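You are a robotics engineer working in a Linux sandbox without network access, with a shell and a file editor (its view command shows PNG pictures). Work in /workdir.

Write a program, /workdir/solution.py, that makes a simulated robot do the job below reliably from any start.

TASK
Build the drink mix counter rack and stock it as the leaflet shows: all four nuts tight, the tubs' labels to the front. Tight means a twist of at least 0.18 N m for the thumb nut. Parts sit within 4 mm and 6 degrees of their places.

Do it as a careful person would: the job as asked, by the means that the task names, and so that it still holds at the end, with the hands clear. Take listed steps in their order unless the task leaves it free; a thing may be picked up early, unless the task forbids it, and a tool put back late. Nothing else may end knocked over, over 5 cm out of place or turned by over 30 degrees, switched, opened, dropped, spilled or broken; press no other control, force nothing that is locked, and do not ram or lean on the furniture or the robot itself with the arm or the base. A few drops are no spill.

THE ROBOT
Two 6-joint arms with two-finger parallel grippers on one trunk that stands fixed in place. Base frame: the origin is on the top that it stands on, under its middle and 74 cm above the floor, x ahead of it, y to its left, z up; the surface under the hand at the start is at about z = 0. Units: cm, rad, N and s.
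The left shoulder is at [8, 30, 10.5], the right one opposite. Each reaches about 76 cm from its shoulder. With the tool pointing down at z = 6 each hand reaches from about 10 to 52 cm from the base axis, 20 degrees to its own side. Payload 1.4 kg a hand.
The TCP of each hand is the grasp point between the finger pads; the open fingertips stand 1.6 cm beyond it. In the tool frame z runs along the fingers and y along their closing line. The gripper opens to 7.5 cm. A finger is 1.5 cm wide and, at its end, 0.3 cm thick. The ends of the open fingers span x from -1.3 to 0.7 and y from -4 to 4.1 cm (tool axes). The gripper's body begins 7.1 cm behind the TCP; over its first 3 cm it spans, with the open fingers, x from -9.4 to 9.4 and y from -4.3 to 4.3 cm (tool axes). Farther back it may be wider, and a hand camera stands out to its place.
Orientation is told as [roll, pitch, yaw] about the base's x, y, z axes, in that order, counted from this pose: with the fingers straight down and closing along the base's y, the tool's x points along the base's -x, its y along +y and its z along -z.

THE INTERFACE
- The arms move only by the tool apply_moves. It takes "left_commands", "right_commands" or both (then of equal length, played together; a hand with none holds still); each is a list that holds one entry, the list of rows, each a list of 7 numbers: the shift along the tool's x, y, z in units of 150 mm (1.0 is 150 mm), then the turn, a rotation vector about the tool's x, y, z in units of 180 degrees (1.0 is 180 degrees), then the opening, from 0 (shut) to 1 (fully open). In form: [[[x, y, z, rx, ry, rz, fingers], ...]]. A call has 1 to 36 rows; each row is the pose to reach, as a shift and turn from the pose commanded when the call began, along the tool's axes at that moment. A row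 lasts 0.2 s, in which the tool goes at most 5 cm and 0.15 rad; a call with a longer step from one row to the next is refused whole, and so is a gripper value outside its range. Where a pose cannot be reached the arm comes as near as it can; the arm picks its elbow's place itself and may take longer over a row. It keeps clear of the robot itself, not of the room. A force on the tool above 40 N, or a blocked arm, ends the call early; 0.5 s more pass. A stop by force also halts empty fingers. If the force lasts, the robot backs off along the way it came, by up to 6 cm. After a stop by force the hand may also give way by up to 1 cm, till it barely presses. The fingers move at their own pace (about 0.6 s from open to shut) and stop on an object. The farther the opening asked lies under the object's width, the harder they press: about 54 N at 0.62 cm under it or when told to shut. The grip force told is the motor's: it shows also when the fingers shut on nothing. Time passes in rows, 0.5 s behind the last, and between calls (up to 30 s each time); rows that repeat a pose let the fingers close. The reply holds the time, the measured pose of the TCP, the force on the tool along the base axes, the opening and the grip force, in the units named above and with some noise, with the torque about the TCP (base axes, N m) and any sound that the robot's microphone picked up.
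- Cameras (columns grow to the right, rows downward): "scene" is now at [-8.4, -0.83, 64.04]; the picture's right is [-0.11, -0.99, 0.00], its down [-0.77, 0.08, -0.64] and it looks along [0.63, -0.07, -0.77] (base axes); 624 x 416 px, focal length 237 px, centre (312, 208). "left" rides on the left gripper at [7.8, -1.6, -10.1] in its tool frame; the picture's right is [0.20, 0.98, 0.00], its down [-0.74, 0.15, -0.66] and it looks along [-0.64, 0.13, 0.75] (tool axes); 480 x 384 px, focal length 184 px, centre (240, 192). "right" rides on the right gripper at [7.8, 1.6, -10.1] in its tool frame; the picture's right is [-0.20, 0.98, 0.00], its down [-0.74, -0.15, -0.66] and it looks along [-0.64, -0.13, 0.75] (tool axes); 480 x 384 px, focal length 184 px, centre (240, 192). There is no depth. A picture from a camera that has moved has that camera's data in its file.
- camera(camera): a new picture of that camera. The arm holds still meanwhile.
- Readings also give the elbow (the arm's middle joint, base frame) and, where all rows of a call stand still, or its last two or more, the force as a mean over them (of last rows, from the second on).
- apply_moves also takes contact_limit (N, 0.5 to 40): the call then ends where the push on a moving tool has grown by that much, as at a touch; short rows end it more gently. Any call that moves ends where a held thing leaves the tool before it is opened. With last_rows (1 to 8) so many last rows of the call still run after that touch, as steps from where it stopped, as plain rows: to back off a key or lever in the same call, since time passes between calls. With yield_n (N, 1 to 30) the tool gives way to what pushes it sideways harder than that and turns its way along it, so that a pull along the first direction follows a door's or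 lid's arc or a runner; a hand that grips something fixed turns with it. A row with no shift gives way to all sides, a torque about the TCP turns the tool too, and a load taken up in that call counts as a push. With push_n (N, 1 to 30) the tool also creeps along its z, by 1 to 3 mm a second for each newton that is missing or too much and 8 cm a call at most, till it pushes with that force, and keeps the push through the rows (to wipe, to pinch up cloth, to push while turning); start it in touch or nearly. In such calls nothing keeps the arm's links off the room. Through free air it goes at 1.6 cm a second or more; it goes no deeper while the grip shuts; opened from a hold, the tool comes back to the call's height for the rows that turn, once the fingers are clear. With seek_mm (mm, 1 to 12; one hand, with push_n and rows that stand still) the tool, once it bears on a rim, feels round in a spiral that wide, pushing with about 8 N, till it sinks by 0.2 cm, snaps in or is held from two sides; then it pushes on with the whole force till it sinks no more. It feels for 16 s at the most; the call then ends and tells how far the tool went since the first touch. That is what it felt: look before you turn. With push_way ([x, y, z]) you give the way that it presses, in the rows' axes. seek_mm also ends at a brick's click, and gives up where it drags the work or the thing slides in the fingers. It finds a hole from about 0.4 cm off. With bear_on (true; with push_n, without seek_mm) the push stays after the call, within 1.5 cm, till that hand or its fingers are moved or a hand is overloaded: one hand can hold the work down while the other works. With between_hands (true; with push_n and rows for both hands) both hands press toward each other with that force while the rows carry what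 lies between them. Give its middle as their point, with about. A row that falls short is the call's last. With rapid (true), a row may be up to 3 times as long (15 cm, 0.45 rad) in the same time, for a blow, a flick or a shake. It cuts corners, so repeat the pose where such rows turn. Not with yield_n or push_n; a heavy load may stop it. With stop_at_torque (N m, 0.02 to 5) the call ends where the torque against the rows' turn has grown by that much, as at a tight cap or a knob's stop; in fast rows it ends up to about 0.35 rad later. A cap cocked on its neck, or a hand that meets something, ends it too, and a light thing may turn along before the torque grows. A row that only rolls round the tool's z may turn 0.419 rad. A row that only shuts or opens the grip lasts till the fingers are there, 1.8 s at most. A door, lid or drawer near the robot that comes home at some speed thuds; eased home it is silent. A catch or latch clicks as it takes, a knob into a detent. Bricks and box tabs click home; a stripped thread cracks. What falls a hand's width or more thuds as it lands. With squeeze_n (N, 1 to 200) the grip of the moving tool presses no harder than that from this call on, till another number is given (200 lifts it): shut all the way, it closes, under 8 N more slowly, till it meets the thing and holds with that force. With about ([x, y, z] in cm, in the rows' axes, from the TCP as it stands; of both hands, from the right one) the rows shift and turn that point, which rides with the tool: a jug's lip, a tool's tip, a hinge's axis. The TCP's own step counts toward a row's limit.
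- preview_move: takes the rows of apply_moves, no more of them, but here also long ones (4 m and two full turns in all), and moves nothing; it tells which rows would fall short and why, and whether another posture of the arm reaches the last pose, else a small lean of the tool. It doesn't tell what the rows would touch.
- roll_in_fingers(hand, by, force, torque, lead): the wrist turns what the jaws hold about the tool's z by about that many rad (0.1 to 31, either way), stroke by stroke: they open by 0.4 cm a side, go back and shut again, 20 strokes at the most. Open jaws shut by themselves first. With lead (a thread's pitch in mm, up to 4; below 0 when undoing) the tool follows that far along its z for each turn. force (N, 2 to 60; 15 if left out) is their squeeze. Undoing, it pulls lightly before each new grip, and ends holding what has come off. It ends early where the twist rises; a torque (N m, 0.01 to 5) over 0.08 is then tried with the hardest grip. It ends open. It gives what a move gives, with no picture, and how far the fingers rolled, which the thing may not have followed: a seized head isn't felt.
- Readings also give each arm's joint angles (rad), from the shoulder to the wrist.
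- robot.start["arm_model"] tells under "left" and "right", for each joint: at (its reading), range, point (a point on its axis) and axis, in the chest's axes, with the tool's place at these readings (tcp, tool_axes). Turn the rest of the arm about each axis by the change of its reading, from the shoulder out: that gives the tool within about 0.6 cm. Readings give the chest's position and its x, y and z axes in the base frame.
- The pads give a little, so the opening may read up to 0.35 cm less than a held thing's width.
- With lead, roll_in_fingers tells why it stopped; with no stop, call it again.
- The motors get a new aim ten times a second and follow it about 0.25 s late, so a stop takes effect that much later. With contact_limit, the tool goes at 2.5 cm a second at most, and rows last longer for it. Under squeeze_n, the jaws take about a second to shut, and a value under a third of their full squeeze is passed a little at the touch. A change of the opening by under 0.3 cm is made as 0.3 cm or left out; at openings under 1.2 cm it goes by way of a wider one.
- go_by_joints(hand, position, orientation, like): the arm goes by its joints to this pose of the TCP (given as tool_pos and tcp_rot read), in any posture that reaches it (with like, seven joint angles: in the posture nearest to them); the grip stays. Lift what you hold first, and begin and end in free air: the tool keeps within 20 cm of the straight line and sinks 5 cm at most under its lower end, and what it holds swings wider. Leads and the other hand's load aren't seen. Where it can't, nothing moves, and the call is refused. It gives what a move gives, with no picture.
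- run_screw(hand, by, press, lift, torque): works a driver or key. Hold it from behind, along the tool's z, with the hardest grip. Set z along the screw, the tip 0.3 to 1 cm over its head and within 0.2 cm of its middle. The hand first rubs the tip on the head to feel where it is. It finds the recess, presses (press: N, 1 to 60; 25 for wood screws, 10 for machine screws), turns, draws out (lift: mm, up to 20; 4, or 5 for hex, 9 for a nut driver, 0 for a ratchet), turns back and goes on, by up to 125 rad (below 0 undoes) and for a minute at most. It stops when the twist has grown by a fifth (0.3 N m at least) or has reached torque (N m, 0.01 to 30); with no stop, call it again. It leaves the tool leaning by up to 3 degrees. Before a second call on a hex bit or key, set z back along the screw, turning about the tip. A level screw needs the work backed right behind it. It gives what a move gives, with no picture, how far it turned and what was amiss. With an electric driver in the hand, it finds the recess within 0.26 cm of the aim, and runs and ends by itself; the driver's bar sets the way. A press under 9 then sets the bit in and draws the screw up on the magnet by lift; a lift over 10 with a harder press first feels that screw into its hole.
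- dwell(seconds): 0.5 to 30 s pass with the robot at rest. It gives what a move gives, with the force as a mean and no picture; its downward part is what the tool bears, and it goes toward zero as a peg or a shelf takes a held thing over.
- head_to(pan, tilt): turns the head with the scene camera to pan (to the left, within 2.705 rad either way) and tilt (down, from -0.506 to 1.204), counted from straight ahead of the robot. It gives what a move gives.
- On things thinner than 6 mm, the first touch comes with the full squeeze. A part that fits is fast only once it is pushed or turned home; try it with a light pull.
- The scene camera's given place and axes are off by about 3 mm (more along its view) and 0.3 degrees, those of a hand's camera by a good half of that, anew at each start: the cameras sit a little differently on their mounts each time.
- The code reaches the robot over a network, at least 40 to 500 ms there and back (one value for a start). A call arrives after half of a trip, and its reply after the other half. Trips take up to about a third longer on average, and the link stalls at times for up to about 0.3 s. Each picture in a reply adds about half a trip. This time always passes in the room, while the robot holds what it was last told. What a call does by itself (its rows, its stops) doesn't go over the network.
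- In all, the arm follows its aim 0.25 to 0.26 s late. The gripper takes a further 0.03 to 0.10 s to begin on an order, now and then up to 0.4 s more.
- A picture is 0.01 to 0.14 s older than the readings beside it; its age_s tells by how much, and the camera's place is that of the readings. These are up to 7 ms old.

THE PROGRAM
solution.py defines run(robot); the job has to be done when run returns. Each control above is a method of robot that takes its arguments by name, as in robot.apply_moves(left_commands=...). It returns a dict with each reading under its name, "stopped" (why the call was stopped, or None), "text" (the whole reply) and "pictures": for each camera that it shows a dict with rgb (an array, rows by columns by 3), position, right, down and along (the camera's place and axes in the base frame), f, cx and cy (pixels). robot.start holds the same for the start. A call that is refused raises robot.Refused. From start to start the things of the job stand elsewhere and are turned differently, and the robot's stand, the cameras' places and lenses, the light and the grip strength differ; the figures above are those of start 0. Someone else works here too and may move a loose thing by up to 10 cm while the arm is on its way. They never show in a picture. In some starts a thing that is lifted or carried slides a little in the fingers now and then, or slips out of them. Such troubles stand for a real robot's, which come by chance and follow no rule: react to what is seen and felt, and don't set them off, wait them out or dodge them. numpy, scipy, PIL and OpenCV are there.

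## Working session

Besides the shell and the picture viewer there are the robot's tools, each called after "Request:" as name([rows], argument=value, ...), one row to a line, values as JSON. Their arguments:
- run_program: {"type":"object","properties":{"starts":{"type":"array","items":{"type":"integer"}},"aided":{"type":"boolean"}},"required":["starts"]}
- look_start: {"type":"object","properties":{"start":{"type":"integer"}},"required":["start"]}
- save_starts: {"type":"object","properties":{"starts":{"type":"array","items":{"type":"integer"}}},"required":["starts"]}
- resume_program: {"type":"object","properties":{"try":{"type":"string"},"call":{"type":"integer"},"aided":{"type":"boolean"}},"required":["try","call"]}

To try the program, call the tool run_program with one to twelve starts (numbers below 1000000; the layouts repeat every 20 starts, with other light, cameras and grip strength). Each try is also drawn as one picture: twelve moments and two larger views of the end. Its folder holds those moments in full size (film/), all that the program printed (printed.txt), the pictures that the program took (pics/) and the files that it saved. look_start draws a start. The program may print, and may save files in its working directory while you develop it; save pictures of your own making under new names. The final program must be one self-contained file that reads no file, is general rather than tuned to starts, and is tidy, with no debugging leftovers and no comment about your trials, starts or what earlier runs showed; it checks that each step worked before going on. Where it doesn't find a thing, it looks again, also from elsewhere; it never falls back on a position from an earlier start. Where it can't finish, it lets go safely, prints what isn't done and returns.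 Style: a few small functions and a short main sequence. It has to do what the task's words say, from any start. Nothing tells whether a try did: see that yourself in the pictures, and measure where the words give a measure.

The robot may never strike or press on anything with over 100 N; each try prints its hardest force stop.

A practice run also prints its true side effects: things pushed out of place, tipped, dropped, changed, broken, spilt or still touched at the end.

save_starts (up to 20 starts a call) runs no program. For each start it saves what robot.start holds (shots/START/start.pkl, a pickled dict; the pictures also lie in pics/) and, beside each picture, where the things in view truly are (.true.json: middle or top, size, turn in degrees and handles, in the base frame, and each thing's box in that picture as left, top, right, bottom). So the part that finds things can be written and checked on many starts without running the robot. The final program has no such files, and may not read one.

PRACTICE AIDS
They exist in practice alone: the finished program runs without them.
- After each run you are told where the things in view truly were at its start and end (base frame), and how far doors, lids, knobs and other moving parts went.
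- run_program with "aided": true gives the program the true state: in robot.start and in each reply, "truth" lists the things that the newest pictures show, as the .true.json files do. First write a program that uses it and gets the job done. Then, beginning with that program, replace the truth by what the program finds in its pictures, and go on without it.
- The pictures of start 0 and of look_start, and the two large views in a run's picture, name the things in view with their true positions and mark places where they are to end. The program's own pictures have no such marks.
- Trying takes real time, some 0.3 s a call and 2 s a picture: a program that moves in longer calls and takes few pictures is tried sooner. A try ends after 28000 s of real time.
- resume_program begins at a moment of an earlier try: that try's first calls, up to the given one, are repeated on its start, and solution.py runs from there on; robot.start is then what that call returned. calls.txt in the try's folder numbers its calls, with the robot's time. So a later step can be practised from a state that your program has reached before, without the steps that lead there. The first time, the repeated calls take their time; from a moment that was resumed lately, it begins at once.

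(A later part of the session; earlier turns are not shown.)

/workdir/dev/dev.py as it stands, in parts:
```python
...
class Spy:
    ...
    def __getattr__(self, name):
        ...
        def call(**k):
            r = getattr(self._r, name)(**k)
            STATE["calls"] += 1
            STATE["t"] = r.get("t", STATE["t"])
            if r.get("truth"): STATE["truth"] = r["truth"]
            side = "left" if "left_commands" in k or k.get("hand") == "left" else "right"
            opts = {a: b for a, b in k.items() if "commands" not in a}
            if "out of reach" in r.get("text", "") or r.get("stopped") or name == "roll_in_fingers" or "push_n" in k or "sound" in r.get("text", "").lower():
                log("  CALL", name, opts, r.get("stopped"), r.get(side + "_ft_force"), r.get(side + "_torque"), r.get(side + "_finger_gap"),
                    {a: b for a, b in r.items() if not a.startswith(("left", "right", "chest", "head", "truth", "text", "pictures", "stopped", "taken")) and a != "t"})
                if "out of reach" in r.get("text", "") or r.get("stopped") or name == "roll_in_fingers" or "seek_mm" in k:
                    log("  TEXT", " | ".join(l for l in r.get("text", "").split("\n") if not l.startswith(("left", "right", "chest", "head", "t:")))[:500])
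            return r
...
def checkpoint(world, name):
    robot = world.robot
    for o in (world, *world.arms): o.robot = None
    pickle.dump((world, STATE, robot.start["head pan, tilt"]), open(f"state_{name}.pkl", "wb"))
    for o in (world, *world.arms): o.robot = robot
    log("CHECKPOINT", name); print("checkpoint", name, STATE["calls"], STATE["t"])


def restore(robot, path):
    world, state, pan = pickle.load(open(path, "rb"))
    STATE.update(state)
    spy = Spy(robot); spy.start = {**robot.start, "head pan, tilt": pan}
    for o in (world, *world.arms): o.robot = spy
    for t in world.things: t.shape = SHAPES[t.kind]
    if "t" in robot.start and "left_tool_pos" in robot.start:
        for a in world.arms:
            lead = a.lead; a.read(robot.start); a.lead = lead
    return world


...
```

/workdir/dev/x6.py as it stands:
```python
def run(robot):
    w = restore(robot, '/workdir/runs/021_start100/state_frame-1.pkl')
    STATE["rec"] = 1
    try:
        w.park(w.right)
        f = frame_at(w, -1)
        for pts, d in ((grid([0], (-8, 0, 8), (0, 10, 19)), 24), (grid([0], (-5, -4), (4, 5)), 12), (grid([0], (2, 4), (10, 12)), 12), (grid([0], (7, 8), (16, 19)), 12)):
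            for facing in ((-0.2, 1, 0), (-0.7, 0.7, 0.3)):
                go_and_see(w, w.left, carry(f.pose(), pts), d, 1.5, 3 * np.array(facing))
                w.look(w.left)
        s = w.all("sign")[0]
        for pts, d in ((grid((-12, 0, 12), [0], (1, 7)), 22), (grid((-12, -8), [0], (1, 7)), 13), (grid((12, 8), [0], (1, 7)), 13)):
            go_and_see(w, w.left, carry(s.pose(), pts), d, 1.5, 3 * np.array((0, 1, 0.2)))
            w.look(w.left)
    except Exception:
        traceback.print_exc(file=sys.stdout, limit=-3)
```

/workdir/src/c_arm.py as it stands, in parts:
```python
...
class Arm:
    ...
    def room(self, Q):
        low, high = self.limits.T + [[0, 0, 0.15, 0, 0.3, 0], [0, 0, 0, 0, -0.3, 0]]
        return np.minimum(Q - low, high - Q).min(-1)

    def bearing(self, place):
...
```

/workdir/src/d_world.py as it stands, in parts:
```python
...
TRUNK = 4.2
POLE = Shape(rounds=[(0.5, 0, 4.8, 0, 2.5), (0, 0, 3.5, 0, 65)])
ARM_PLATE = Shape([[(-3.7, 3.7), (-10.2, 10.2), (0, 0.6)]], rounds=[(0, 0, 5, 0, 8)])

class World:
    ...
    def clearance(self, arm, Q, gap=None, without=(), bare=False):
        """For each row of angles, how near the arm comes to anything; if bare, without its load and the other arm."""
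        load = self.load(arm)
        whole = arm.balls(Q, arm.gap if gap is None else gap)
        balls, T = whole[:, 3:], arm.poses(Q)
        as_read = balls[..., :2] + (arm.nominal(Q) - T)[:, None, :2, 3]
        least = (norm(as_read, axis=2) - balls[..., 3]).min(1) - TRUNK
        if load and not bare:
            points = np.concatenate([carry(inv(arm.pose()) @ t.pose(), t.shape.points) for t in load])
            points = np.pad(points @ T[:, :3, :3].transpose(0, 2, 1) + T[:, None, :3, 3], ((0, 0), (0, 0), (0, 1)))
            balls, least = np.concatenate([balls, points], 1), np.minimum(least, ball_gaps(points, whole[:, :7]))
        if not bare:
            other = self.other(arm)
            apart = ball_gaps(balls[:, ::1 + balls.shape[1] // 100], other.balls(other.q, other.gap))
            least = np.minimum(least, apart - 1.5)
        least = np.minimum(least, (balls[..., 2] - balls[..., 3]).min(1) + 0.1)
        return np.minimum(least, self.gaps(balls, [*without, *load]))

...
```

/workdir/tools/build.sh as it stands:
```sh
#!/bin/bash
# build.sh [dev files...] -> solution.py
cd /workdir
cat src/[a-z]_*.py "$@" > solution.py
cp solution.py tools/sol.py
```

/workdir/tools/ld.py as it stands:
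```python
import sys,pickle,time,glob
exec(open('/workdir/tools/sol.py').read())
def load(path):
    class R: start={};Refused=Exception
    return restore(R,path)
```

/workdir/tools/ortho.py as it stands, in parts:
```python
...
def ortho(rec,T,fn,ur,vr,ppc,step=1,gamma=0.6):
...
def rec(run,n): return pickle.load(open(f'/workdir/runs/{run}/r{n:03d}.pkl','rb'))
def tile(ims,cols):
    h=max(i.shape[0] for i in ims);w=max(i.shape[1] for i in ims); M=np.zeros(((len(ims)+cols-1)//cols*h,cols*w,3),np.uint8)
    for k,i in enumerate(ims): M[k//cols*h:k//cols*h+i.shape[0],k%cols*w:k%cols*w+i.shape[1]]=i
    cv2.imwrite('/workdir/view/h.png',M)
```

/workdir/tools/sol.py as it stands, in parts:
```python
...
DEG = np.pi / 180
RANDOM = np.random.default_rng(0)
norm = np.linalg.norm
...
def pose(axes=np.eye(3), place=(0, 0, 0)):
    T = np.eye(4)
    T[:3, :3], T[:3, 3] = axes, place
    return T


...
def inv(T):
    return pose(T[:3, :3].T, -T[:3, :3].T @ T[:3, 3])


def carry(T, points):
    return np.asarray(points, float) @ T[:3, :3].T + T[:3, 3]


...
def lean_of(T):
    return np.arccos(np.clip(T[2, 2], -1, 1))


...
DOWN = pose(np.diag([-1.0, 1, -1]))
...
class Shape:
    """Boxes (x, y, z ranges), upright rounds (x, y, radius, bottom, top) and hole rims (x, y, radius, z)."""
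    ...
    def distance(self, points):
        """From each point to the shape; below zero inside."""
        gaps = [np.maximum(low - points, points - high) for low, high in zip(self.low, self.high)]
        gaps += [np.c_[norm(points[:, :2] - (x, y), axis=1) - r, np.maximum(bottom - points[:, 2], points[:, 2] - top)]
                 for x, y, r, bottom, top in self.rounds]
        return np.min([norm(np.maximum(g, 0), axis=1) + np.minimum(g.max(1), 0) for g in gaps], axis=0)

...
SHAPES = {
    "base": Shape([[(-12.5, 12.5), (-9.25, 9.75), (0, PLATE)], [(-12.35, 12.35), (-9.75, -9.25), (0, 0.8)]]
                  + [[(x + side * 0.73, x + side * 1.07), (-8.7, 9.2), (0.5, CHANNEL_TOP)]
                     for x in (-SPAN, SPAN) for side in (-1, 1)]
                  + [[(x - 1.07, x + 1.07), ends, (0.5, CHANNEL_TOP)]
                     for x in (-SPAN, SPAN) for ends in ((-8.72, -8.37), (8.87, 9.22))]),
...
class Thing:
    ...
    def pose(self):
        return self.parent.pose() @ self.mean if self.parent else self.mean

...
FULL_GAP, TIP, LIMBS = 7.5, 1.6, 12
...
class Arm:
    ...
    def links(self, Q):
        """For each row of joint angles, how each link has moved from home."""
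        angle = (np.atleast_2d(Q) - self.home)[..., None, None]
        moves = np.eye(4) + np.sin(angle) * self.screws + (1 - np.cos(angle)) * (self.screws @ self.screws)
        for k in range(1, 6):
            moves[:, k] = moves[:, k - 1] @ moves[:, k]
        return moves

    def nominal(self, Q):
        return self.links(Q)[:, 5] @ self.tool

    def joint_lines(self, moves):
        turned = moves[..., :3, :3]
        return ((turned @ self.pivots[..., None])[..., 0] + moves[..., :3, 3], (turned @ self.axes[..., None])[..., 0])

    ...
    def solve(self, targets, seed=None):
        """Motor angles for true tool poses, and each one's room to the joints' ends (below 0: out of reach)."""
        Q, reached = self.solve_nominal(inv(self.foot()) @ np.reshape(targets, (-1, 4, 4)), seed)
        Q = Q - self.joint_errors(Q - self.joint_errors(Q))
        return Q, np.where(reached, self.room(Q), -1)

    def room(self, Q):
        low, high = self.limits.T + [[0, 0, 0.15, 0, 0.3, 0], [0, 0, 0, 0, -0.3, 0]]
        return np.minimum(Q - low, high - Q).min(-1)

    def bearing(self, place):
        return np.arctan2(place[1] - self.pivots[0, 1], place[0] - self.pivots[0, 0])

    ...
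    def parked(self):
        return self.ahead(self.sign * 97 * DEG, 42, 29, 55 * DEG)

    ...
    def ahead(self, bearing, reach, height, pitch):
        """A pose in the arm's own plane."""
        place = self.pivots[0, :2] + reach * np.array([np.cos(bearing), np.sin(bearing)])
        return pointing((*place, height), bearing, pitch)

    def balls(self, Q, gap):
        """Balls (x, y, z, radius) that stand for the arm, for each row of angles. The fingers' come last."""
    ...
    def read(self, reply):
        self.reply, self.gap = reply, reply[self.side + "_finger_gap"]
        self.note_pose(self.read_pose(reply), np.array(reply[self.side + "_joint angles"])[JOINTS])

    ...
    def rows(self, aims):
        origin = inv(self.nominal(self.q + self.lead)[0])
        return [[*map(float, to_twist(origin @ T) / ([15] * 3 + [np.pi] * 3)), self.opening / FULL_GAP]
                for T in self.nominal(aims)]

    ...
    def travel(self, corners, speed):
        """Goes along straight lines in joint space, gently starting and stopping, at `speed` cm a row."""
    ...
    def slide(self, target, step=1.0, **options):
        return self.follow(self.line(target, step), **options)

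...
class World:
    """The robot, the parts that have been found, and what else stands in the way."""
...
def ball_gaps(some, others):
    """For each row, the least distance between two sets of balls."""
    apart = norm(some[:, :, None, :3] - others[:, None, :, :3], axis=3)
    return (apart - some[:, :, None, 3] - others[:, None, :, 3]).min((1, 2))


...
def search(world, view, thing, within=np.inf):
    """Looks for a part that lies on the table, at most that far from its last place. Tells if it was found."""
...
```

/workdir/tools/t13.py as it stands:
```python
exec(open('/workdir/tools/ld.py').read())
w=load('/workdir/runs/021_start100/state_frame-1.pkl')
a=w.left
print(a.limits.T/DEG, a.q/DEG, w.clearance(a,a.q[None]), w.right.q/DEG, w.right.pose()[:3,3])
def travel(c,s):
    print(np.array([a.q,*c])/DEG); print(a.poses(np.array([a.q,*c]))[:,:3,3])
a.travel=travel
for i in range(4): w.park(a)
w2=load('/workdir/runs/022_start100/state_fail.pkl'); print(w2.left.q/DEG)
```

Request:
resume_program(try="021_start100", call=210, aided=true)

```text
start 100: the program ran to its end; ended at 446 s after 9 calls; force stops 0; side effects: none; picture: runs/024_start100/film.png
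truly, at the start (base frame, cm): counter rack base middle [30.5, -19.2, 1.3], turned -87.0 degrees; side frame middle [42.7, 11.4, 10.7], turned -98.0 degrees; side frame middle [42.0, 6.2, 10.7], turned -98.0 degrees; header sign middle [43.4, 16.5, 4.6], turned -8.0 degrees; small shelf middle [33.6, -38.0, 0.9], turned 0.0 degrees; orange drink mix tub middle [45.5, -4.6, 3.1], turned -54.0 degrees; orange drink mix tub middle [49.0, -29.0, 3.1], turned -50.0 degrees; orange drink mix tub middle [50.5, -36.5, 3.1], turned -105.0 degrees; small shelf middle [31.1, -46.7, 0.9], turned 4.0 degrees; lemon drink mix tub middle [48.9, -13.2, 3.1], turned -133.0 degrees; lemon drink mix tub middle [49.7, -20.4, 3.1], turned -77.0 degrees; lemon drink mix tub middle [49.5, -49.1, 3.1], turned 76.0 degrees; thumb nut middle [17.5, 16.0, 0.8], turned -64.0 degrees; thumb nut middle [26.5, 8.9, 0.8], turned -77.0 degrees; thumb nut middle [18.0, 2.3, 0.8], turned -60.0 degrees; thumb nut middle [28.7, -2.2, 0.8], turned -77.0 degrees
truly, at the end (base frame, cm): counter rack base middle [19.8, -1.9, 1.3], turned -92.0 degrees; side frame middle [20.4, 8.8, 10.7], turned -91.0 degrees; side frame middle [19.8, -12.6, 10.7], turned -92.0 degrees; header sign middle [43.4, 16.5, 4.6], turned -8.0 degrees; small shelf middle [33.6, -38.0, 0.9], turned 0.0 degrees; orange drink mix tub middle [45.5, -4.6, 3.1], turned -54.0 degrees; orange drink mix tub middle [49.0, -29.0, 3.1], turned -50.0 degrees; orange drink mix tub middle [50.5, -36.5, 3.1], turned -105.0 degrees; small shelf middle [31.1, -46.7, 0.9], turned 4.0 degrees; lemon drink mix tub middle [48.9, -13.2, 3.1], turned -133.0 degrees; lemon drink mix tub middle [49.7, -20.4, 3.1], turned -77.0 degrees; lemon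 drink mix tub middle [49.5, -49.1, 3.1], turned 76.0 degrees; thumb nut middle [17.5, 16.0, 0.8], turned -64.0 degrees; thumb nut middle [24.3, 25.8, 0.8], turned -78.0 degrees; thumb nut middle [7.8, -47.9, 0.8], turned -78.0 degrees; frame holder middle [42.7, 11.4, 1.3], turned -98.0 degrees
Traceback (most recent call last):
  File "solution.py", line 1928, in run
    go_and_see(w, w.left, carry(f.pose(), pts), d, 1.5, 3 * np.array(facing))
    ~~~~~~~~~~^^^^^^^^^^^^^^^^^^^^^^^^^^^^^^^^^^^^^^^^^^^^^^^^^^^^^^^^^^^^^^^
  File "solution.py", line 1247, in go_and_see
    world.go(arm, Q[merit.argmax()], min(margin, 4))
    ~~~~~~~~^^^^^^^^^^^^^^^^^^^^^^^^^^^^^^^^^^^^^^^^
  File "solution.py", line 1009, in go
    raise Trouble(f"the {arm.side} arm was stopped on its way: {stopped}")
<run_path>.Trouble: the left arm was stopped on its way: out of reach
```

```bash
cd /workdir && cut -c1-420 runs/024_start100/dev.txt; cut -c1-200 runs/024_start100/moves.txt
```

```text
[214 435s]   o66 left d0.06,0.11 fit 1126/1152  
[216 440s]   o67 left d0.04,0.20 fit 1283/1283  
[217 444s]   CALL apply_moves {} None [1.3, 0.6, 2.0] [0.14, 0.07, -0.04] 1.87 {}
[217 444s]   TEXT 
[218 445s]   CALL apply_moves {} None [0.7, 0.4, 3.9] [0.43, 0.23, -0.09] 1.87 {}
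[218 445s]   TEXT 
[219 446s]   CALL apply_moves {} None [1.9, -0.5, 3.9] [0.47, 0.31, -0.06] 1.87 {}
[219 446s]   TEXT 
[211 425s] r n16 at[ 35.78 -37.44  31.18] tilt70.4 cmd-meas[-0.12 -0.45  0.09] dq[-1.  -0.2  0.2 -0.5 -0.4  0.6] F[-0.7, 1.5, -1.5] T[-0.01, -0.01, -0.03] gap1.87 
[212 429s] r n16 at[  1.21 -71.64  29.34] tilt55.3 cmd-meas[-0.53 -0.14 -0.49] dq[-0.7  0.6  0.1 -0.1 -0.4  0.4] F[1.6, 1.8, -1.9] T[0.02, -0.01, 0.03] gap1.87 
[213 435s] l n18 at[21.79 23.19 11.02] tilt68.9 cmd-meas[-0.09 -0.03 -0.17] dq[-0.   0.7  0.3 -0.  -0.1  0.1] F[1.4, 0.8, 1.0] T[0.06, 0.01, -0.03] gap1.87 
[215 440s] l n14 at[19.03 18.14 16.53] tilt37.3 cmd-meas[-0.02 -0.03  0.22] dq[-0.5  0.  -0.5  0.2 -0.5 -0.1] F[1.2, 0.5, -1.6] T[-0.06, 0.05, -0.01] gap1.87 
[217 444s] l n17 at[16.07 15.35 12.84] tilt43.6 cmd-meas[-4.28 -4.21 -3.66] dq[ -9.8 -12.2  24.  -19.2 -41.2 -32.2] F[1.3, 0.6, 2.0] T[0.14, 0.07, -0.04] gap1.87 STOP
[218 445s] l n10 at[16.1  15.37 12.83] tilt43.7 cmd-meas[-4.31 -4.23 -3.65] dq[ -9.8 -12.1  23.9 -19.1 -41.4 -32.4] F[0.7, 0.4, 3.9] T[0.43, 0.23, -0.09] gap1.87 STOP
[219 446s] l n10 at[16.1  15.37 12.83] tilt43.7 cmd-meas[-4.31 -4.23 -3.65] dq[ -9.8 -12.1  23.9 -19.1 -41.4 -32.4] F[1.9, -0.5, 3.9] T[0.47, 0.31, -0.06] gap1.87 STOP
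```

```bash
cd /workdir && python - <<'EOF'
p='dev/dev.py'; s=open(p).read()
s=s.replace('''if not l.startswith(("left", "right", "chest", "head", "t:")))[:500])''','''if not l.startswith(("left_", "right_", "chest", "head", "t:")) or "reach" in l)[:500])''')
open(p,'w').write(s)
EOF
cat > dev/x7.py <<'EOF'
def run(robot):
    w = World(robot)
    for arm in w.arms:
        arm.slide(arm.ahead(arm.bearing(arm.pose()[:3, 3]), 24, 22, 32 * DEG), 3)
        arm.travel(arm.solve([arm.ahead(arm.sign * 80 * DEG, 24, 24, 36 * DEG), arm.parked()])[0], 3.8)
    out = []
    for a in w.arms:
        a.travel(a.solve([a.ahead(a.sign * 80 * DEG, 24, 24, 36 * DEG), a.ahead(-a.sign * 30 * DEG, 30, 25, 40 * DEG)])[0], 3.8)
        for k in range(450):
            while True:
                q = RANDOM.uniform(a.limits[:, 0], a.limits[:, 1])
                q[0] = a.sign * RANDOM.uniform(-30, 100) * DEG
                T = a.nominal(q)[0]
                if a.room(q) > 0.02 and T[2, 2] < 0.1 and 2 < T[2, 3] < 50 and norm(T[:2, 3] - a.pivots[0, :2]) < (70 if k % 3 == 0 else 25): break
            Q = np.linspace(a.q, q, 31)[1:]
            try:
                r = robot.preview_move(**{a.side + "_commands": [a.rows(Q)]})
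                out.append((a.side, Q, r["text"]))
            except robot.Refused as e:
                out.append((a.side, Q, "REFUSED " + str(e)))
        a.travel(a.solve([a.ahead(a.sign * 80 * DEG, 24, 24, 36 * DEG), a.parked()])[0], 3.8)
    pickle.dump(out, open("prev.pkl", "wb"))
    checkpoint(w, "p")
EOF
tools/build.sh dev/dev.py dev/x7.py
```

```text
(no output)
```

Request:
run_program(starts=[100], aided=true)

```text
start 100: the program ran to its end; ended at 275 s after 908 calls; force stops 0; side effects: none; picture: runs/025_start100/film.png
truly, at the start (base frame, cm): counter rack base middle [30.5, -19.2, 1.3], turned -87.0 degrees; side frame middle [42.7, 11.4, 10.7], turned -98.0 degrees; side frame middle [42.0, 6.2, 10.7], turned -98.0 degrees; header sign middle [43.4, 16.5, 4.6], turned -8.0 degrees; small shelf middle [33.6, -38.0, 0.9], turned 0.0 degrees; orange drink mix tub middle [45.5, -4.6, 3.1], turned -54.0 degrees; orange drink mix tub middle [49.0, -29.0, 3.1], turned -50.0 degrees; orange drink mix tub middle [50.5, -36.5, 3.1], turned -105.0 degrees; small shelf middle [31.1, -46.7, 0.9], turned 4.0 degrees; lemon drink mix tub middle [48.9, -13.2, 3.1], turned -133.0 degrees; lemon drink mix tub middle [49.7, -20.4, 3.1], turned -77.0 degrees; lemon drink mix tub middle [49.5, -49.1, 3.1], turned 76.0 degrees; thumb nut middle [17.5, 16.0, 0.8], turned -64.0 degrees; thumb nut middle [26.5, 8.9, 0.8], turned -77.0 degrees; thumb nut middle [18.0, 2.3, 0.8], turned -60.0 degrees; thumb nut middle [28.7, -2.2, 0.8], turned -77.0 degrees
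truly, at the end (base frame, cm): counter rack base middle [30.5, -19.2, 1.3], turned -87.0 degrees; side frame middle [42.7, 11.4, 10.7], turned -98.0 degrees; side frame middle [42.0, 6.2, 10.7], turned -98.0 degrees; header sign middle [43.4, 16.5, 4.6], turned -8.0 degrees; small shelf middle [33.6, -38.0, 0.9], turned 0.0 degrees; orange drink mix tub middle [45.5, -4.6, 3.1], turned -54.0 degrees; orange drink mix tub middle [49.0, -29.0, 3.1], turned -50.0 degrees; orange drink mix tub middle [50.5, -36.5, 3.1], turned -105.0 degrees; small shelf middle [31.1, -46.7, 0.9], turned 4.0 degrees; lemon drink mix tub middle [48.9, -13.2, 3.1], turned -133.0 degrees; lemon drink mix tub middle [49.7, -20.4, 3.1], turned -77.0 degrees; lemon drink mix tub middle [49.5, -49.1, 3.1], turned 76.0 degrees; thumb nut middle [17.5, 16.0, 0.8], turned -64.0 degrees; thumb nut middle [26.5, 8.9, 0.8], turned -77.0 degrees; thumb nut middle [18.0, 2.3, 0.8], turned -60.0 degrees; thumb nut middle [28.7, -2.2, 0.8], turned -77.0 degrees
checkpoint p 0 0
```

```bash
cd /workdir && cat > tools/t14.py <<'EOF'
exec(open('/workdir/tools/ld.py').read())
import re,collections
w=load('/workdir/runs/025_start100/state_p.pkl')
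out=pickle.load(open('/workdir/runs/025_start100/prev.pkl','rb'))
C=collections.Counter(); rows=[]
for side,Q,t in out:
    a=w.left if side=='left' else w.right
    m=re.search(r'\(row (\d+): ([^;]*)',t)
    why=m.group(2) if m else t[:50]
    C[why]+=1
    if m:
        k=int(m.group(1))-1; rows.append((a,Q[k],why,Q[max(k-1,0)]))
    else: rows.append((a,Q[-1],'ok',Q[-1]))
print(C)
def feats(a,q):
    b=a.balls(q,a.gap)[0]; T=a.nominal(q)[0]
    hand=b[LIMBS-2:]
    trunk=(norm(b[3:,:2],axis=1)-b[3:,3]).min()
    up=ball_gaps(hand[None],b[None,:5])[0]
    basecol=(norm(hand[:,:2]-a.pivots[0,:2],axis=1)-hand[:,3])[hand[:,2]-hand[:,3]<14].min(initial=99)
    fore=ball_gaps(b[None,LIMBS:],b[None,5:8])[0]
    low=(b[3:,2]-b[3:,3]).min()
    return np.r_[trunk,up,basecol,fore,low,T[2,3],lean_of(T@DOWN)/DEG]
for why in C:
    sel=[(a,q) for a,q,y,_ in rows if y==why]
    if not sel: continue
    print(why)
    for a,q in sel[:14]: print('  ',a.side[0],np.round(q/DEG),np.round(feats(a,q),1))
F=np.array([feats(a,q) for a,q,y,_ in rows if y=='ok']); print(np.percentile(F,[0,1,5,50,100],axis=0))
EOF
python tools/t14.py
```

```text
Counter({'every row is in reach': 652, "the arm would meet the robot's body": 205, "the arm can't take that pose from this posture": 16, 'the arm is stretched': 12, 'joint 4 at its end (1 is at the shoulder)': 10, 'joint 6 at its end (1 is at the shoulder)': 3, 'joint 1 at its end (1 is at the shoulder)': 2})
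the arm would meet the robot's body
   l [ 16.   5. 140.  72.  72.  12.] [20.3  1.1  4.5 11.   1.9  4.6 40.5]
   l [ 92. -20. 126.  61.  62. -73.] [ 2.1 10.7 16.4 12.1  8.9 10.9 31.1]
   l [ 21. -19. 138.  76. 101.  58.] [17.9 -0.2  5.6 10.7  3.   5.8 18. ]
   l [ 21. -43. 141.  73. 109.  70.] [18.5  0.2  5.4 11.   6.3  8.1 21.2]
   l [ -8. -60. 153.  31.  72.   0.] [24.9 -0.2  5.7 13.9  9.2 12.  57.9]
   l [ 85.  24. 134.  80. 142.  89.] [ 5.   5.3  9.4 10.3 -1.1  3.1 70.6]
   l [ 56. -33. 151.  70.  38. -85.] [11.4  0.8  5.2 11.4  3.3  5.4 52.5]
   l [ 11.  -6. 140.  71.  95. -38.] [25.1  0.5  4.8 11.1  1.7  4.1 25.4]
   l [ 37. -52. 139.  67. 127.  34.] [23.8 -0.4  3.6 11.6 10.3 12.5 44.5]
   l [ 74.  -2. 149.  35.  20. -21.] [ 4.2  0.6  5.9 14.   0.9  5.2 69.6]
   l [ 14. -10. 134.  64.  50. -24.] [20.5  0.   4.9 11.8  3.3  7.1 41.1]
   l [  3.  27. 136.  68.  41. -42.] [20.7 -0.6  5.5 11.5 -2.9  1.9 65. ]
   l [  70.  -20.  155.   51.   27. -101.] [ 8.4  5.  10.1 12.9 -1.1  3.5 63.1]
   l [ -5.  -8. 144.  79. 138. -69.] [24.7  0.4  6.2  9.4  4.9 11.3 57.4]
the arm can't take that pose from this posture
   l [  8. -44.  80.  -2.  90.  38.] [ 21.7  15.7  99.   14.6  20.6  70.7 145.6]
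   l [ 24. -49.  88.  73.  82.  65.] [15.6 15.7 99.  11.  19.3 40.3 68.5]
   l [  9. -53.  95.  70. 126. -23.] [26.9 10.4 99.  10.1 18.1 37.2 72.2]
   l [  2. -46.  80.  74. 114. -15.] [26.3 10.8 99.  10.5 20.  41.5 73.5]
   l [  5. -53.  93.  72.  85. -59.] [23.9 15.7 99.  11.1 18.2 38.  68.7]
   l [ 19. -32.  60.  12.  79. -12.] [ 22.   15.7  99.   14.5  23.   73.  139.4]
   l [ 19. -38.  69.   5. 111. -19.] [ 27.2  15.7  99.   14.6  21.9  71.1 139. ]
   r [-55.  41.  31.  62. 146.  93.] [40.5 15.7 99.  12.1 21.2 29.7 67.3]
   r [-82. -50.  89.  68. 147.  31.] [ 4.  15.7 99.  11.5 19.1 41.5 81.1]
   r [-48.  95. 162.  -9.  63. -20.] [ 10.5   5.1  -3.3  14.6 -16.7  -8.   70.2]
   r [-53. -64. 112.  59. 139. -77.] [ 9.1 15.7 99.  11.4 15.  37.6 78.9]
   r [-41.  37. 110. -44. 155.  86.] [38.1 15.7 32.2 13.4  5.4 10.4 84.9]
   r [-67.   5.  57.  60. 127.  89.] [27.9 15.7 99.  12.1 26.  41.  64.8]
   r [  5. -40.  73.  -1.  92. -48.] [ 23.7  15.7  99.   14.6  21.5  73.2 147.8]
joint 4 at its end (1 is at the shoulder)
   l [  80.  -70.   94.   51.   22. -100.] [26.5 15.7 99.  13.  13.  49.5 95.6]
   r [-62. -42.  75.  73.  52. -59.] [ 8.4 15.7 99.  11.  21.  45.4 77.3]
   r [-66. -45. 126.  71. 146.  81.] [ 9.3 10.2 99.  11.2 18.1 20.7 60.3]
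   r [-53. -25. 124.  67. 111. 105.] [17.4 10.6 17.1 11.5 10.1 12.8 24.7]
   r [-68. -50. 127.  77.  91.  96.] [ 7.6  5.7 12.8 10.6 14.  17.2 25.8]
   r [-71. -66. 150.  19. 134.  79.] [ 3.7  9.4 99.  14.5 14.2 24.3 81.3]
   r [ 12. -55.  96.  65. 125.  44.] [24.2 15.7 99.  11.8 17.6 38.9 77.2]
   r [ 19. -53.  95.  72. 110. -54.] [26.7 14.9 99.  11.  18.1 37.3 67.5]
   r [-90. -35.  99.  69. 125.  56.] [11.6 15.7 99.  11.4 22.5 30.4 55.8]
   r [-59. -64. 126.  54. 142.  82.] [ 7.  13.5 99.  12.6 14.9 28.8 74. ]
the arm is stretched
   l [ 74. -56.  54. -56. 134.  -7.] [ 39.6  15.7  99.   12.5  17.5  63.8 113.1]
   l [ 48. -53.  62. -30. 127.  63.] [ 36.3  15.7  99.   14.1  18.1  73.6 138. ]
   l [ 61. -67.  46. -20.  61.  78.] [ 40.1  15.7  99.   14.4  13.9  56.7 131. ]
   l [ 37. -54.  30. -33. 143. -22.] [ 34.6  15.7  99.   14.   17.8  57.7 108.7]
   l [ 69. -40.  38. -37.  95.  26.] [ 35.9  15.7  99.   13.7  21.4  76.1 140.7]
   r [-43. -49.  62. -33. 129.   5.] [ 13.8  15.7  99.   13.9  19.4  74.  136.8]
   r [-42. -46.  41. -28. 116.  21.] [ 13.2  15.7  99.   14.1  20.   74.  138.6]
   r [-24. -62.  52. -37.  40. -17.] [ 19.8  15.7  99.   13.7  15.6  62.1 115.9]
   r [-11. -38.  51. -35.  83. -71.] [ 20.9  15.7  99.   13.7  21.8  79.6 157.1]
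   r [-20. -47.  42. -26.  90. -57.] [ 20.7  15.7  99.   14.1  19.8  74.2 148.9]
   r [-76.  29.  34.  39. 102.  97.] [37.8 15.7 99.  13.5 23.7 45.9 78.8]
   r [-62.  38. 108. -56. 139.  82.] [40.2 15.7 32.9 12.5  7.9 13.6 89.9]
joint 6 at its end (1 is at the shoulder)
   r [-59. -56. 156.  36. 122.  97.] [ 8.1  6.3 11.9 13.7  5.7  9.8 51.8]
   r [-63. -58. 131.  77.  55. 110.] [ 6.7  4.4 99.  10.6 16.7 22.  45. ]
   r [-76. -16. 156. -13. 131.  73.] [19.8  7.1 17.5 14.6  2.3  6.  62.6]
joint 1 at its end (1 is at the shoulder)
   r [-98. -73. 133.  57. 127.  44.] [ 6.1  5.9 99.  12.4 12.  22.6 68.8]
   r [-85. -71. 125.  58. 109.  79.] [ 1.2 11.6 99.  12.2 12.6 28.  68.9]
[[-0.77  0.26  3.17  4.24 -8.54  2.13  3.58]
 [ 0.86  0.73  5.57  6.06 -3.62  2.38 17.83]
 [ 5.17  1.66  7.8   8.2   0.18  3.66 27.34]
 [20.41 10.03 99.   12.16 12.93 21.5  67.26]
 [47.3  15.72 99.   14.85 26.09 49.96 95.69]]
```

```bash
cd /workdir && cat >> tools/t14.py <<'EOF'
print('=====')
def radial(a,q):
    p,_=a.joint_lines(a.links(q)); d=p[0,3:5,:2]-a.pivots[0,:2]; b=q[0]*a.axes[0,2]
    T=a.nominal(q)[0]
    return d@[np.cos(b),np.sin(b)]
for why in C:
    if 'body' in why or 'every' in why: continue
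    print(why[:20],[f"{a.side[0]}{radial(a,q)[0]:.0f}/{radial(a,q)[1]:.0f}" for a,q,y,_ in rows if y==why])
R=np.array([radial(a,q) for a,q,y,_ in rows if y=='ok']); print('ok radial',np.percentile(R,[0,1,5,10,50],axis=0).T)
B=np.array([feats(a,q) for a,q,y,_ in rows if 'body' in y])
print('body: n',len(B))
for ut,tt in ((1,2),(1.5,3),(2,4.2),(2.5,4.2),(3,4.2)):
    un=(B[:,1]>ut)&(B[:,0]>tt); print(ut,tt,un.sum(), ((F[:,1]<ut)|(F[:,0]<tt)).mean())
for (a,q,y,_) in rows:
    if 'body' in y:
        f=feats(a,q)
        if f[1]>1.5 and f[0]>3: print(a.side[0],np.round(q/DEG),np.round(f,1),np.round(a.nominal(q)[0,:3,3]))
EOF
python tools/t14.py | sed -n '/=====/,$p'
```

```text
=====
the arm can't take t ['l-6/-6', 'l-7/1', 'l-7/1', 'l-8/0', 'l-8/0', 'l-6/-5', 'l-7/-5', 'r41/49', 'r-7/1', 'r6/0', 'r-8/1', 'r36/44', 'r23/31', 'r-6/-6', 'r-7/1', 'r-8/0']
joint 4 at its end ( ['l-18/-12', 'r-8/1', 'r7/13', 'r16/22', 'r4/11', 'r1/9', 'r-8/0', 'r-7/1', 'r7/15', 'r-3/5']
the arm is stretched ['l-26/-35', 'l-21/-28', 'l-37/-45', 'l-35/-43', 'l-22/-30', 'r-18/-24', 'r-25/-33', 'r-31/-40', 'r-15/-21', 'r-25/-33', 'r34/42', 'r37/44']
joint 6 at its end ( ['r5/13', 'r1/8', 'r15/23']
joint 1 at its end ( ['r-5/3', 'r-7/2']
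ok radial [[-39.98 -23.67 -16.    -9.83   9.17]
 [-45.57 -16.16  -7.88  -1.65  16.32]]
body: n 205
1 2 52 0.04141104294478527
1.5 3 41 0.06288343558282208
2 4.2 35 0.10736196319018405
2.5 4.2 31 0.1196319018404908
3 4.2 22 0.1441717791411043
l [ 85.  24. 134.  80. 142.  89.] [ 5.   5.3  9.4 10.3 -1.1  3.1 70.6] [17. 21.  3.]
l [  70.  -20.  155.   51.   27. -101.] [ 8.4  5.  10.1 12.9 -1.1  3.5 63.1] [-2. 13.  3.]
l [ 19.  -4. 137.  73.  63. -52.] [21.6  1.8  6.7 11.   0.6  4.3 36.4] [13. 23.  4.]
l [ 37.   3. 137.  68.  70.  55.] [12.8  4.   9.9 11.4  1.6  4.  34.1] [10. 16.  4.]
l [ 36.  -1. 147.  50. 146.  44.] [23.7  2.2  5.4 13.  -1.8  2.3 57.8] [23. 33.  2.]
l [ 22.  52. 147.  26. 116.  -5.] [ 28.3   2.7   1.1  14.2 -15.9 -11.   50.4] [ 10.  36. -11.]
l [ 52.  24. 136.  59.  55. -70.] [11.4  6.7 10.1 12.2 -7.7 -3.6 50.8] [ 8. 18. -4.]
l [ 69.  24. 115.  73.  59.  16.] [ 4.6  7.8 17.2  9.9  1.   4.5 42.7] [4. 9. 4.]
l [-10.  34. 148.  61.  46.  77.] [19.8  3.4  3.6 12.1 -6.3  1.2 71.1] [15. 17.  1.]
l [ 54.  34. 148.  66. 143. -92.] [17.3  1.9  5.4 11.7 -4.3  2.2 76.9] [24. 32.  2.]
l [ 25.  18. 151.  51. 103. -37.] [24.4  1.7  2.2 12.7 -5.8 -2.5 42.1] [11. 34. -2.]
l [ 67.   5. 138.  68.  51.  77.] [ 3.7  4.6  9.9 11.5  1.6  6.2 48.8] [-1. 12.  6.]
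l [ 52. -33. 150.  54.  56. -73.] [13.4  2.9  8.8 12.6  1.7  3.4 35.4] [10. 15.  3.]
l [ 14.  39. 144.  72.  26.  43.] [15.1  5.6  7.6  6.4 -4.5  6.3 83.2] [13. 11.  6.]
l [ 71.   2. 144.  53.  48.   6.] [ 5.6  1.5  7.  12.7 -0.7  3.  45.9] [-1. 16.  3.]
l [ 16.  22. 146.  56.  86. -43.] [23.4  2.   0.9 12.4 -6.3 -2.9 43.7] [10. 31. -3.]
l [-24. -42. 167.  31. 155.  72.] [19.4  2.2  7.7 14.1 -1.5  3.6 67.1] [13. 48.  4.]
r [-38. -37. 160.  17.  94. -38.] [16.5  4.7  9.5 14.4 -0.7  2.5 39.5] [ 21. -47.   2.]
r [ -55.  -70.   84.   69.  151. -101.] [ 8.  15.7 99.  11.4 13.2 47.1 93.1] [-14. -31.  47.]
r [-65. -82. 131.  41. 130.  30.] [ 3.5  9.1 99.  13.5  8.8 31.  89.9] [  3. -45.  31.]
r [-28.  53. 150.  50. 133. -31.] [ 31.8   2.3   1.2  12.9 -10.   -0.2  77.8] [  1. -42.  -0.]
r [ 21.  61. 151.  43. 133. -53.] [ 27.    5.9   0.4  13.2 -12.2  -2.4  79.2] [ 11. -43.  -2.]
r [-34. -59.  69. -26.  67. -29.] [ 12.2  15.7  99.   14.2  16.4  72.8 152.3] [-13. -12.  73.]
r [-16.   8. 138.  75. 121. -41.] [28.   2.7  8.5  9.7  2.1  6.6 49.6] [ 11. -43.   7.]
r [-77.  62. 161.  32. 123.  68.] [19.6  4.7 -0.2 13.9 -9.8 -3.3 78. ] [ -2. -21.  -3.]
r [-40. -50.  52.  -7.  68.  10.] [  8.   15.7  99.   14.6  19.   75.  157.8] [ -5. -11.  75.]
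r [-43.  -8. 135.  74. 114. -29.] [23.9  2.6  8.6 10.3  5.4  7.6 31.4] [  7. -43.   8.]
r [ 11.  94. 170.  10.  30. -69.] [17.6  2.6 -0.7 14.7 -7.3  2.9 92.2] [-11. -21.   3.]
r [ -7.  32. 145.  58.  61. -65.] [24.   3.2  4.2 12.3 -7.8 -3.4 60.4] [  9. -26.  -3.]
r [-87.  19. 120.  81.  86.   9.] [34.7  2.9 10.5  9.7  3.1  5.5 40.3] [  9. -42.   5.]
r [-38.  36. 129.  71. 107. -37.] [37.7  5.5  7.1 11.2 -6.5  0.1 58.3] [  8. -41.   0.]
r [-27.  20. 139.  64. 120. -44.] [32.4  4.3  9.  11.8 -3.   1.9 50.5] [  9. -44.   2.]
r [-21.  37. 139.  85. 153. -48.] [35.6  4.5  8.5  4.7 -2.3  8.5 86.3] [ 13. -50.   9.]
r [-57. -15. 141.  69. 126.  70.] [20.7  2.7  8.6 11.4  1.2  4.3 38.6] [  7. -43.   4.]
r [-39.  30. 150.  43. 146. -35.] [36.2  3.3  9.1 12.5 -6.9  0.5 65.5] [  3. -47.   0.]
r [-48. 107. 169. -10. 153. -19.] [22.8  2.9 -1.7 14.8 -9.1  2.3 88.1] [-13. -32.   2.]
r [-39.  50. 152.  48.  46.  57.] [ 22.5   5.    0.9  12.9 -10.3  -1.   75.9] [ 16. -20.  -1.]
r [-40. -33. 161.  48. 148. -64.] [16.7  2.6  7.9  9.8  2.8  9.2 57.6] [  3. -49.   9.]
r [-87.   3. 160.  46.  35.  43.] [28.3  3.   7.2 10.4 -2.5  4.2 60. ] [ 22. -36.   4.]
r [-56. -79. 102.  67. 103. -72.] [ 7.1 15.7 99.  11.5 10.2 39.2 89.8] [  1. -37.  39.]
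r [-40.   3. 143.  69. 133. -70.] [27.7  3.   7.8 11.1  1.4  7.  53.1] [  5. -48.   7.]
```

```bash
cd /workdir && cat >> tools/t14.py <<'EOF'
print('#####')
def plate(a,q,sh):
    b=a.balls(q,a.gap)[0][LIMBS-2:]
    return (sh.distance(b[:,:3]-[*a.pivots[0,:2],0])-b[:,3]).min()
bad=[(a,q) for a,q,y,_ in rows if 'body' in y and radial(a,q)[0]>0 and feats(a,q)[4]>-1]
ok=[(a,q) for a,q,y,_ in rows if y=='ok' and radial(a,q)[0]>0 and feats(a,q)[4]>-1]
FB=np.array([feats(a,q) for a,q in bad]); FO=np.array([feats(a,q) for a,q in ok])
for hx,hy,hz,r,rz in ((3.7,10.2,.6,5,8),(4.5,11,2,6,10),(5.5,12,2.5,6,10),(6,13,3,6,10)):
    sh=Shape([[(-hx,hx),(-hy,hy),(0,hz)]],rounds=[(0,0,r,0,rz)])
    pb=np.array([plate(a,q,sh) for a,q in bad]); po=np.array([plate(a,q,sh) for a,q in ok])
    for ut in (1,1.5,2):
        print(hx,hy,hz,ut,len(bad),((pb>0)&(FB[:,1]>ut)&(FB[:,0]>4.2)).sum(),len(ok),((po<0)|(FO[:,1]<ut)).sum())
EOF
python tools/t14.py | sed -n '/#####/,$p'
```

```text
#####
3.7 10.2 0.6 1 152 17 451 12
3.7 10.2 0.6 1.5 152 12 451 19
3.7 10.2 0.6 2 152 10 451 36
4.5 11 2 1 152 15 451 12
4.5 11 2 1.5 152 11 451 19
4.5 11 2 2 152 10 451 36
5.5 12 2.5 1 152 15 451 12
5.5 12 2.5 1.5 152 11 451 19
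5.5 12 2.5 2 152 10 451 36
6 13 3 1 152 12 451 12
6 13 3 1.5 152 9 451 19
6 13 3 2 152 8 451 36
```

```bash
cd /workdir && python - <<'EOF'
p='src/c_arm.py'; s=open(p).read()
s=s.replace('''        low, high = self.limits.T + [[0, 0, 0.15, 0, 0.3, 0], [0, 0, 0, 0, -0.3, 0]]
        return np.minimum(Q - low, high - Q).min(-1)
''','''        """How far the joints are from their ends, and from postures that are stretched or lean back too far."""
        Q = np.atleast_2d(Q)
        low, high = self.limits.T + [[0, 0, 0.5, 0, 0.42, 0], [0, 0, 0, 0, -0.42, 0]]
        wrist = self.joint_lines(self.links(Q * [0, 1, 1, 1, 1, 1]))[0][:, 3, 0] - self.pivots[0, 0]
        return np.minimum(np.minimum(Q - low, high - Q).min(1), wrist / 20)
''')
open(p,'w').write(s)
p='src/d_world.py'; s=open(p).read()
s=s.replace("rounds=[(0, 0, 5, 0, 8)])","rounds=[(0, 0, 8, 0, 9)])")
s=s.replace('''        least = (norm(as_read, axis=2) - balls[..., 3]).min(1) - TRUNK
''','''        least = np.minimum((norm(as_read, axis=2) - balls[..., 3]).min(1) - TRUNK,
                           ball_gaps(whole[:, LIMBS - 1::2], whole[:, :5]) - 1.8)
''')
open(p,'w').write(s)
p='dev/dev.py'; s=open(p).read()
s=s.replace('''    for t in world.things: t.shape = SHAPES[t.kind]
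''','''    for t in world.things: t.shape = SHAPES[t.kind]
    world.fixtures[1:3] = [(ARM_PLATE, T) for _, T in world.fixtures[1:3]]
''')
open(p,'w').write(s)
EOF
tools/build.sh dev/dev.py dev/x6.py; python tools/t13.py | head -3
```

```text
[[-148.  -88.    2.  -88.    2. -118.]
 [ 173.  118.  175.   88.  178.  118.]] [ 66.65 -14.16 111.07  63.01 117.87  58.44] [1.5] [ 41.29 -53.83 153.66  12.14  44.15  -5.57] [16.09 -6.82 15.2 ]
[[ 66.65 -14.16 111.07  63.01 117.87  58.44]
```

Request:
resume_program(try="021_start100", call=210, aided=true)

```text
start 100: the program ran to its end; ended at 474 s after 24 calls; force stops 0; side effects: none; picture: runs/026_start100/film.png
truly, at the start (base frame, cm): counter rack base middle [30.5, -19.2, 1.3], turned -87.0 degrees; side frame middle [42.7, 11.4, 10.7], turned -98.0 degrees; side frame middle [42.0, 6.2, 10.7], turned -98.0 degrees; header sign middle [43.4, 16.5, 4.6], turned -8.0 degrees; small shelf middle [33.6, -38.0, 0.9], turned 0.0 degrees; orange drink mix tub middle [45.5, -4.6, 3.1], turned -54.0 degrees; orange drink mix tub middle [49.0, -29.0, 3.1], turned -50.0 degrees; orange drink mix tub middle [50.5, -36.5, 3.1], turned -105.0 degrees; small shelf middle [31.1, -46.7, 0.9], turned 4.0 degrees; lemon drink mix tub middle [48.9, -13.2, 3.1], turned -133.0 degrees; lemon drink mix tub middle [49.7, -20.4, 3.1], turned -77.0 degrees; lemon drink mix tub middle [49.5, -49.1, 3.1], turned 76.0 degrees; thumb nut middle [17.5, 16.0, 0.8], turned -64.0 degrees; thumb nut middle [26.5, 8.9, 0.8], turned -77.0 degrees; thumb nut middle [18.0, 2.3, 0.8], turned -60.0 degrees; thumb nut middle [28.7, -2.2, 0.8], turned -77.0 degrees
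truly, at the end (base frame, cm): counter rack base middle [19.8, -1.9, 1.3], turned -92.0 degrees; side frame middle [20.4, 8.8, 10.7], turned -91.0 degrees; side frame middle [19.8, -12.6, 10.7], turned -92.0 degrees; header sign middle [43.4, 16.5, 4.6], turned -8.0 degrees; small shelf middle [33.6, -38.0, 0.9], turned 0.0 degrees; orange drink mix tub middle [45.5, -4.6, 3.1], turned -54.0 degrees; orange drink mix tub middle [49.0, -29.0, 3.1], turned -50.0 degrees; orange drink mix tub middle [50.5, -36.5, 3.1], turned -105.0 degrees; small shelf middle [31.1, -46.7, 0.9], turned 4.0 degrees; lemon drink mix tub middle [48.9, -13.2, 3.1], turned -133.0 degrees; lemon drink mix tub middle [49.7, -20.4, 3.1], turned -77.0 degrees; lemon drink mix tub middle [49.5, -49.1, 3.1], turned 76.0 degrees; thumb nut middle [17.5, 16.0, 0.8], turned -64.0 degrees; thumb nut middle [24.3, 25.8, 0.8], turned -78.0 degrees; thumb nut middle [13.7, -43.9, 0.8], turned -65.0 degrees; thumb nut middle [7.8, -47.9, 0.8], turned -78.0 degrees
```

```bash
cd /workdir && cut -c1-120 runs/026_start100/dev.txt; cat > tools/t15.py <<'EOF'
exec(open('/workdir/tools/ortho.py').read())
R='026_start100'
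def fr(r): return max((T for k,f,T,p in r['things'] if k=='frame'),key=lambda T:T[1,3])
r=rec(R,66); r2=rec(R,67)
tile([ortho(x,fr(x),lambda u,v:(-0.6,u,v),(-10,10),(-1,20.5),34) for x in (r,r2)],2)
EOF
python tools/t15.py
```

```text
[214 434s]   o66 left d0.05,0.25 fit 1042/1056  
[216 439s]   o67 left d0.05,0.19 fit 1218/1302  
[218 443s]   o68 left d0.04,0.16 fit 284/581 base:101:0.42 tub:60:0.37 tub:60:0.37 tub:60:0.37 
[220 448s]   o69 left d0.06,0.23 fit 789/851  
[222 451s]   o70 left d0.04,0.11 fit 263/521 shelf:65:0.52 tub:51:0.33 
[224 455s]   o71 left d0.01,0.17 fit 911/911  
[226 459s]   o72 left d0.03,0.15 fit 504/504  
[228 462s]   o73 left d0.01,0.06 fit 351/351  
[230 466s]   o74 left d0.04,0.18 fit 839/933 shelf:94:0.54 
[232 470s]   o75 left d0.03,0.11 fit 1016/1032  
[234 473s]   o76 left d0.06,0.13 fit 511/751 base:51:0.24 shelf:96:0.48 
```

View /workdir/view/h.png

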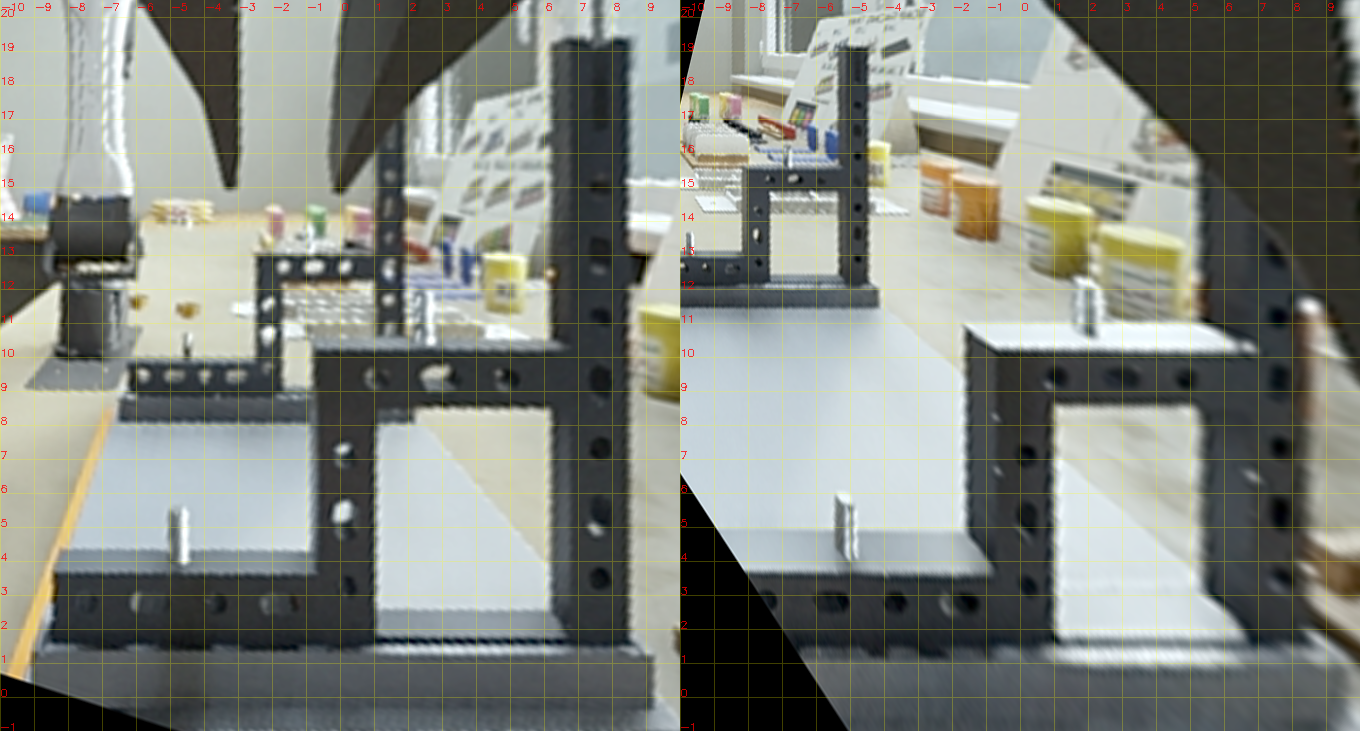

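```bash
cd /workdir && cat > tools/t15.py <<'EOF'
exec(open('/workdir/tools/ortho.py').read())
R='026_start100'
def fr(r): return max((T for k,f,T,p in r['things'] if k=='frame'),key=lambda T:T[1,3])
def sg(r): return [T for k,f,T,p in r['things'] if k=='sign'][0]
ims=[]
for n,x,ur,vr in ((68,0,(-6,-3),(3,6)),(69,0,(-6,-3),(3,6)),(70,0,(1.5,4.5),(9.6,12.6)),(71,0,(1.5,4.5),(9.6,12.6))):
    r=rec(R,n); print(n,carry(inv(fr(r)),r['cam'][:3,3])); ims.append(ortho(r,fr(r),lambda u,v:(x,u,v),ur,vr,100,0.5))
for n in (72,73):
    r=rec(R,n); print(n,carry(inv(fr(r)),r['cam'][:3,3])); ims.append(ortho(r,fr(r),lambda u,v:(-0.6,u,v),(6,9.5),(15.5,20),80,0.5))
for n,ur in ((75,(-13.2,-8.7)),(76,(8.7,13.2))):
    r=rec(R,n); e=carry(inv(sg(r)),r['cam'][:3,3]); print(n,e); ims.append(ortho(r,sg(r),lambda u,v:(u,0.2*np.sign(e[1]),v),ur,(-0.3,7.7),45,1))
tile(ims,4)
EOF
python tools/t15.py; grep -h -A12 '"header sign"' shots/0/pics/*scene*.true.json | tr -d ' \n' | cut -c1-300; python - <<'EOF'
import json,glob
for f in glob.glob('/workdir/shots/0/pics/*scene*.true.json'):
    d=json.load(open(f)); d=d if isinstance(d,list) else d.get('things',d)
    print({e['name']:e['size'] for e in d if any(k in e['name'] for k in('frame','sign','shelf','nut','tub','rack'))})
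EOF
```

```text
68 [-11.59  -3.05   6.71]
69 [ -8.61 -12.59   9.02]
70 [-12.95  -2.34  10.11]
71 [-8.28 -8.13 13.62]
72 [-10.59   3.21  18.85]
73 [-8.44 -0.43 19.43]
75 [-13.59  12.22   9.82]
76 [ 6.2  11.34 11.04]
{"time_s":0.0,"things":[{"name":"counterrackbase","centre":[30.5,-19.2,1.3],"size":[25.0,19.5,2.6],"yaw":-87.0,"tilt":0,"foot_top_z":[0.0,2.6],"box":[311,207,405,272]},{"name":"sideframe","centre":[42.7,11.4,10.7],"size":[1.2,17.0,19.4],"yaw":-98.0,"tilt":0,"foot_top_z":[1.0,20.4],"box":[249,151,264
{'counter rack base': [25.0, 19.5, 2.6], 'side frame': [1.2, 17.0, 19.4], 'header sign': [25.0, 0.4, 7.2], 'small shelf': [25.0, 5.6, 1.8], 'orange drink mix tub': [4.3, 4.3, 6.2], 'lemon drink mix tub': [4.3, 4.3, 6.2], 'thumb nut': [2.6, 2.6, 1.5]}
```

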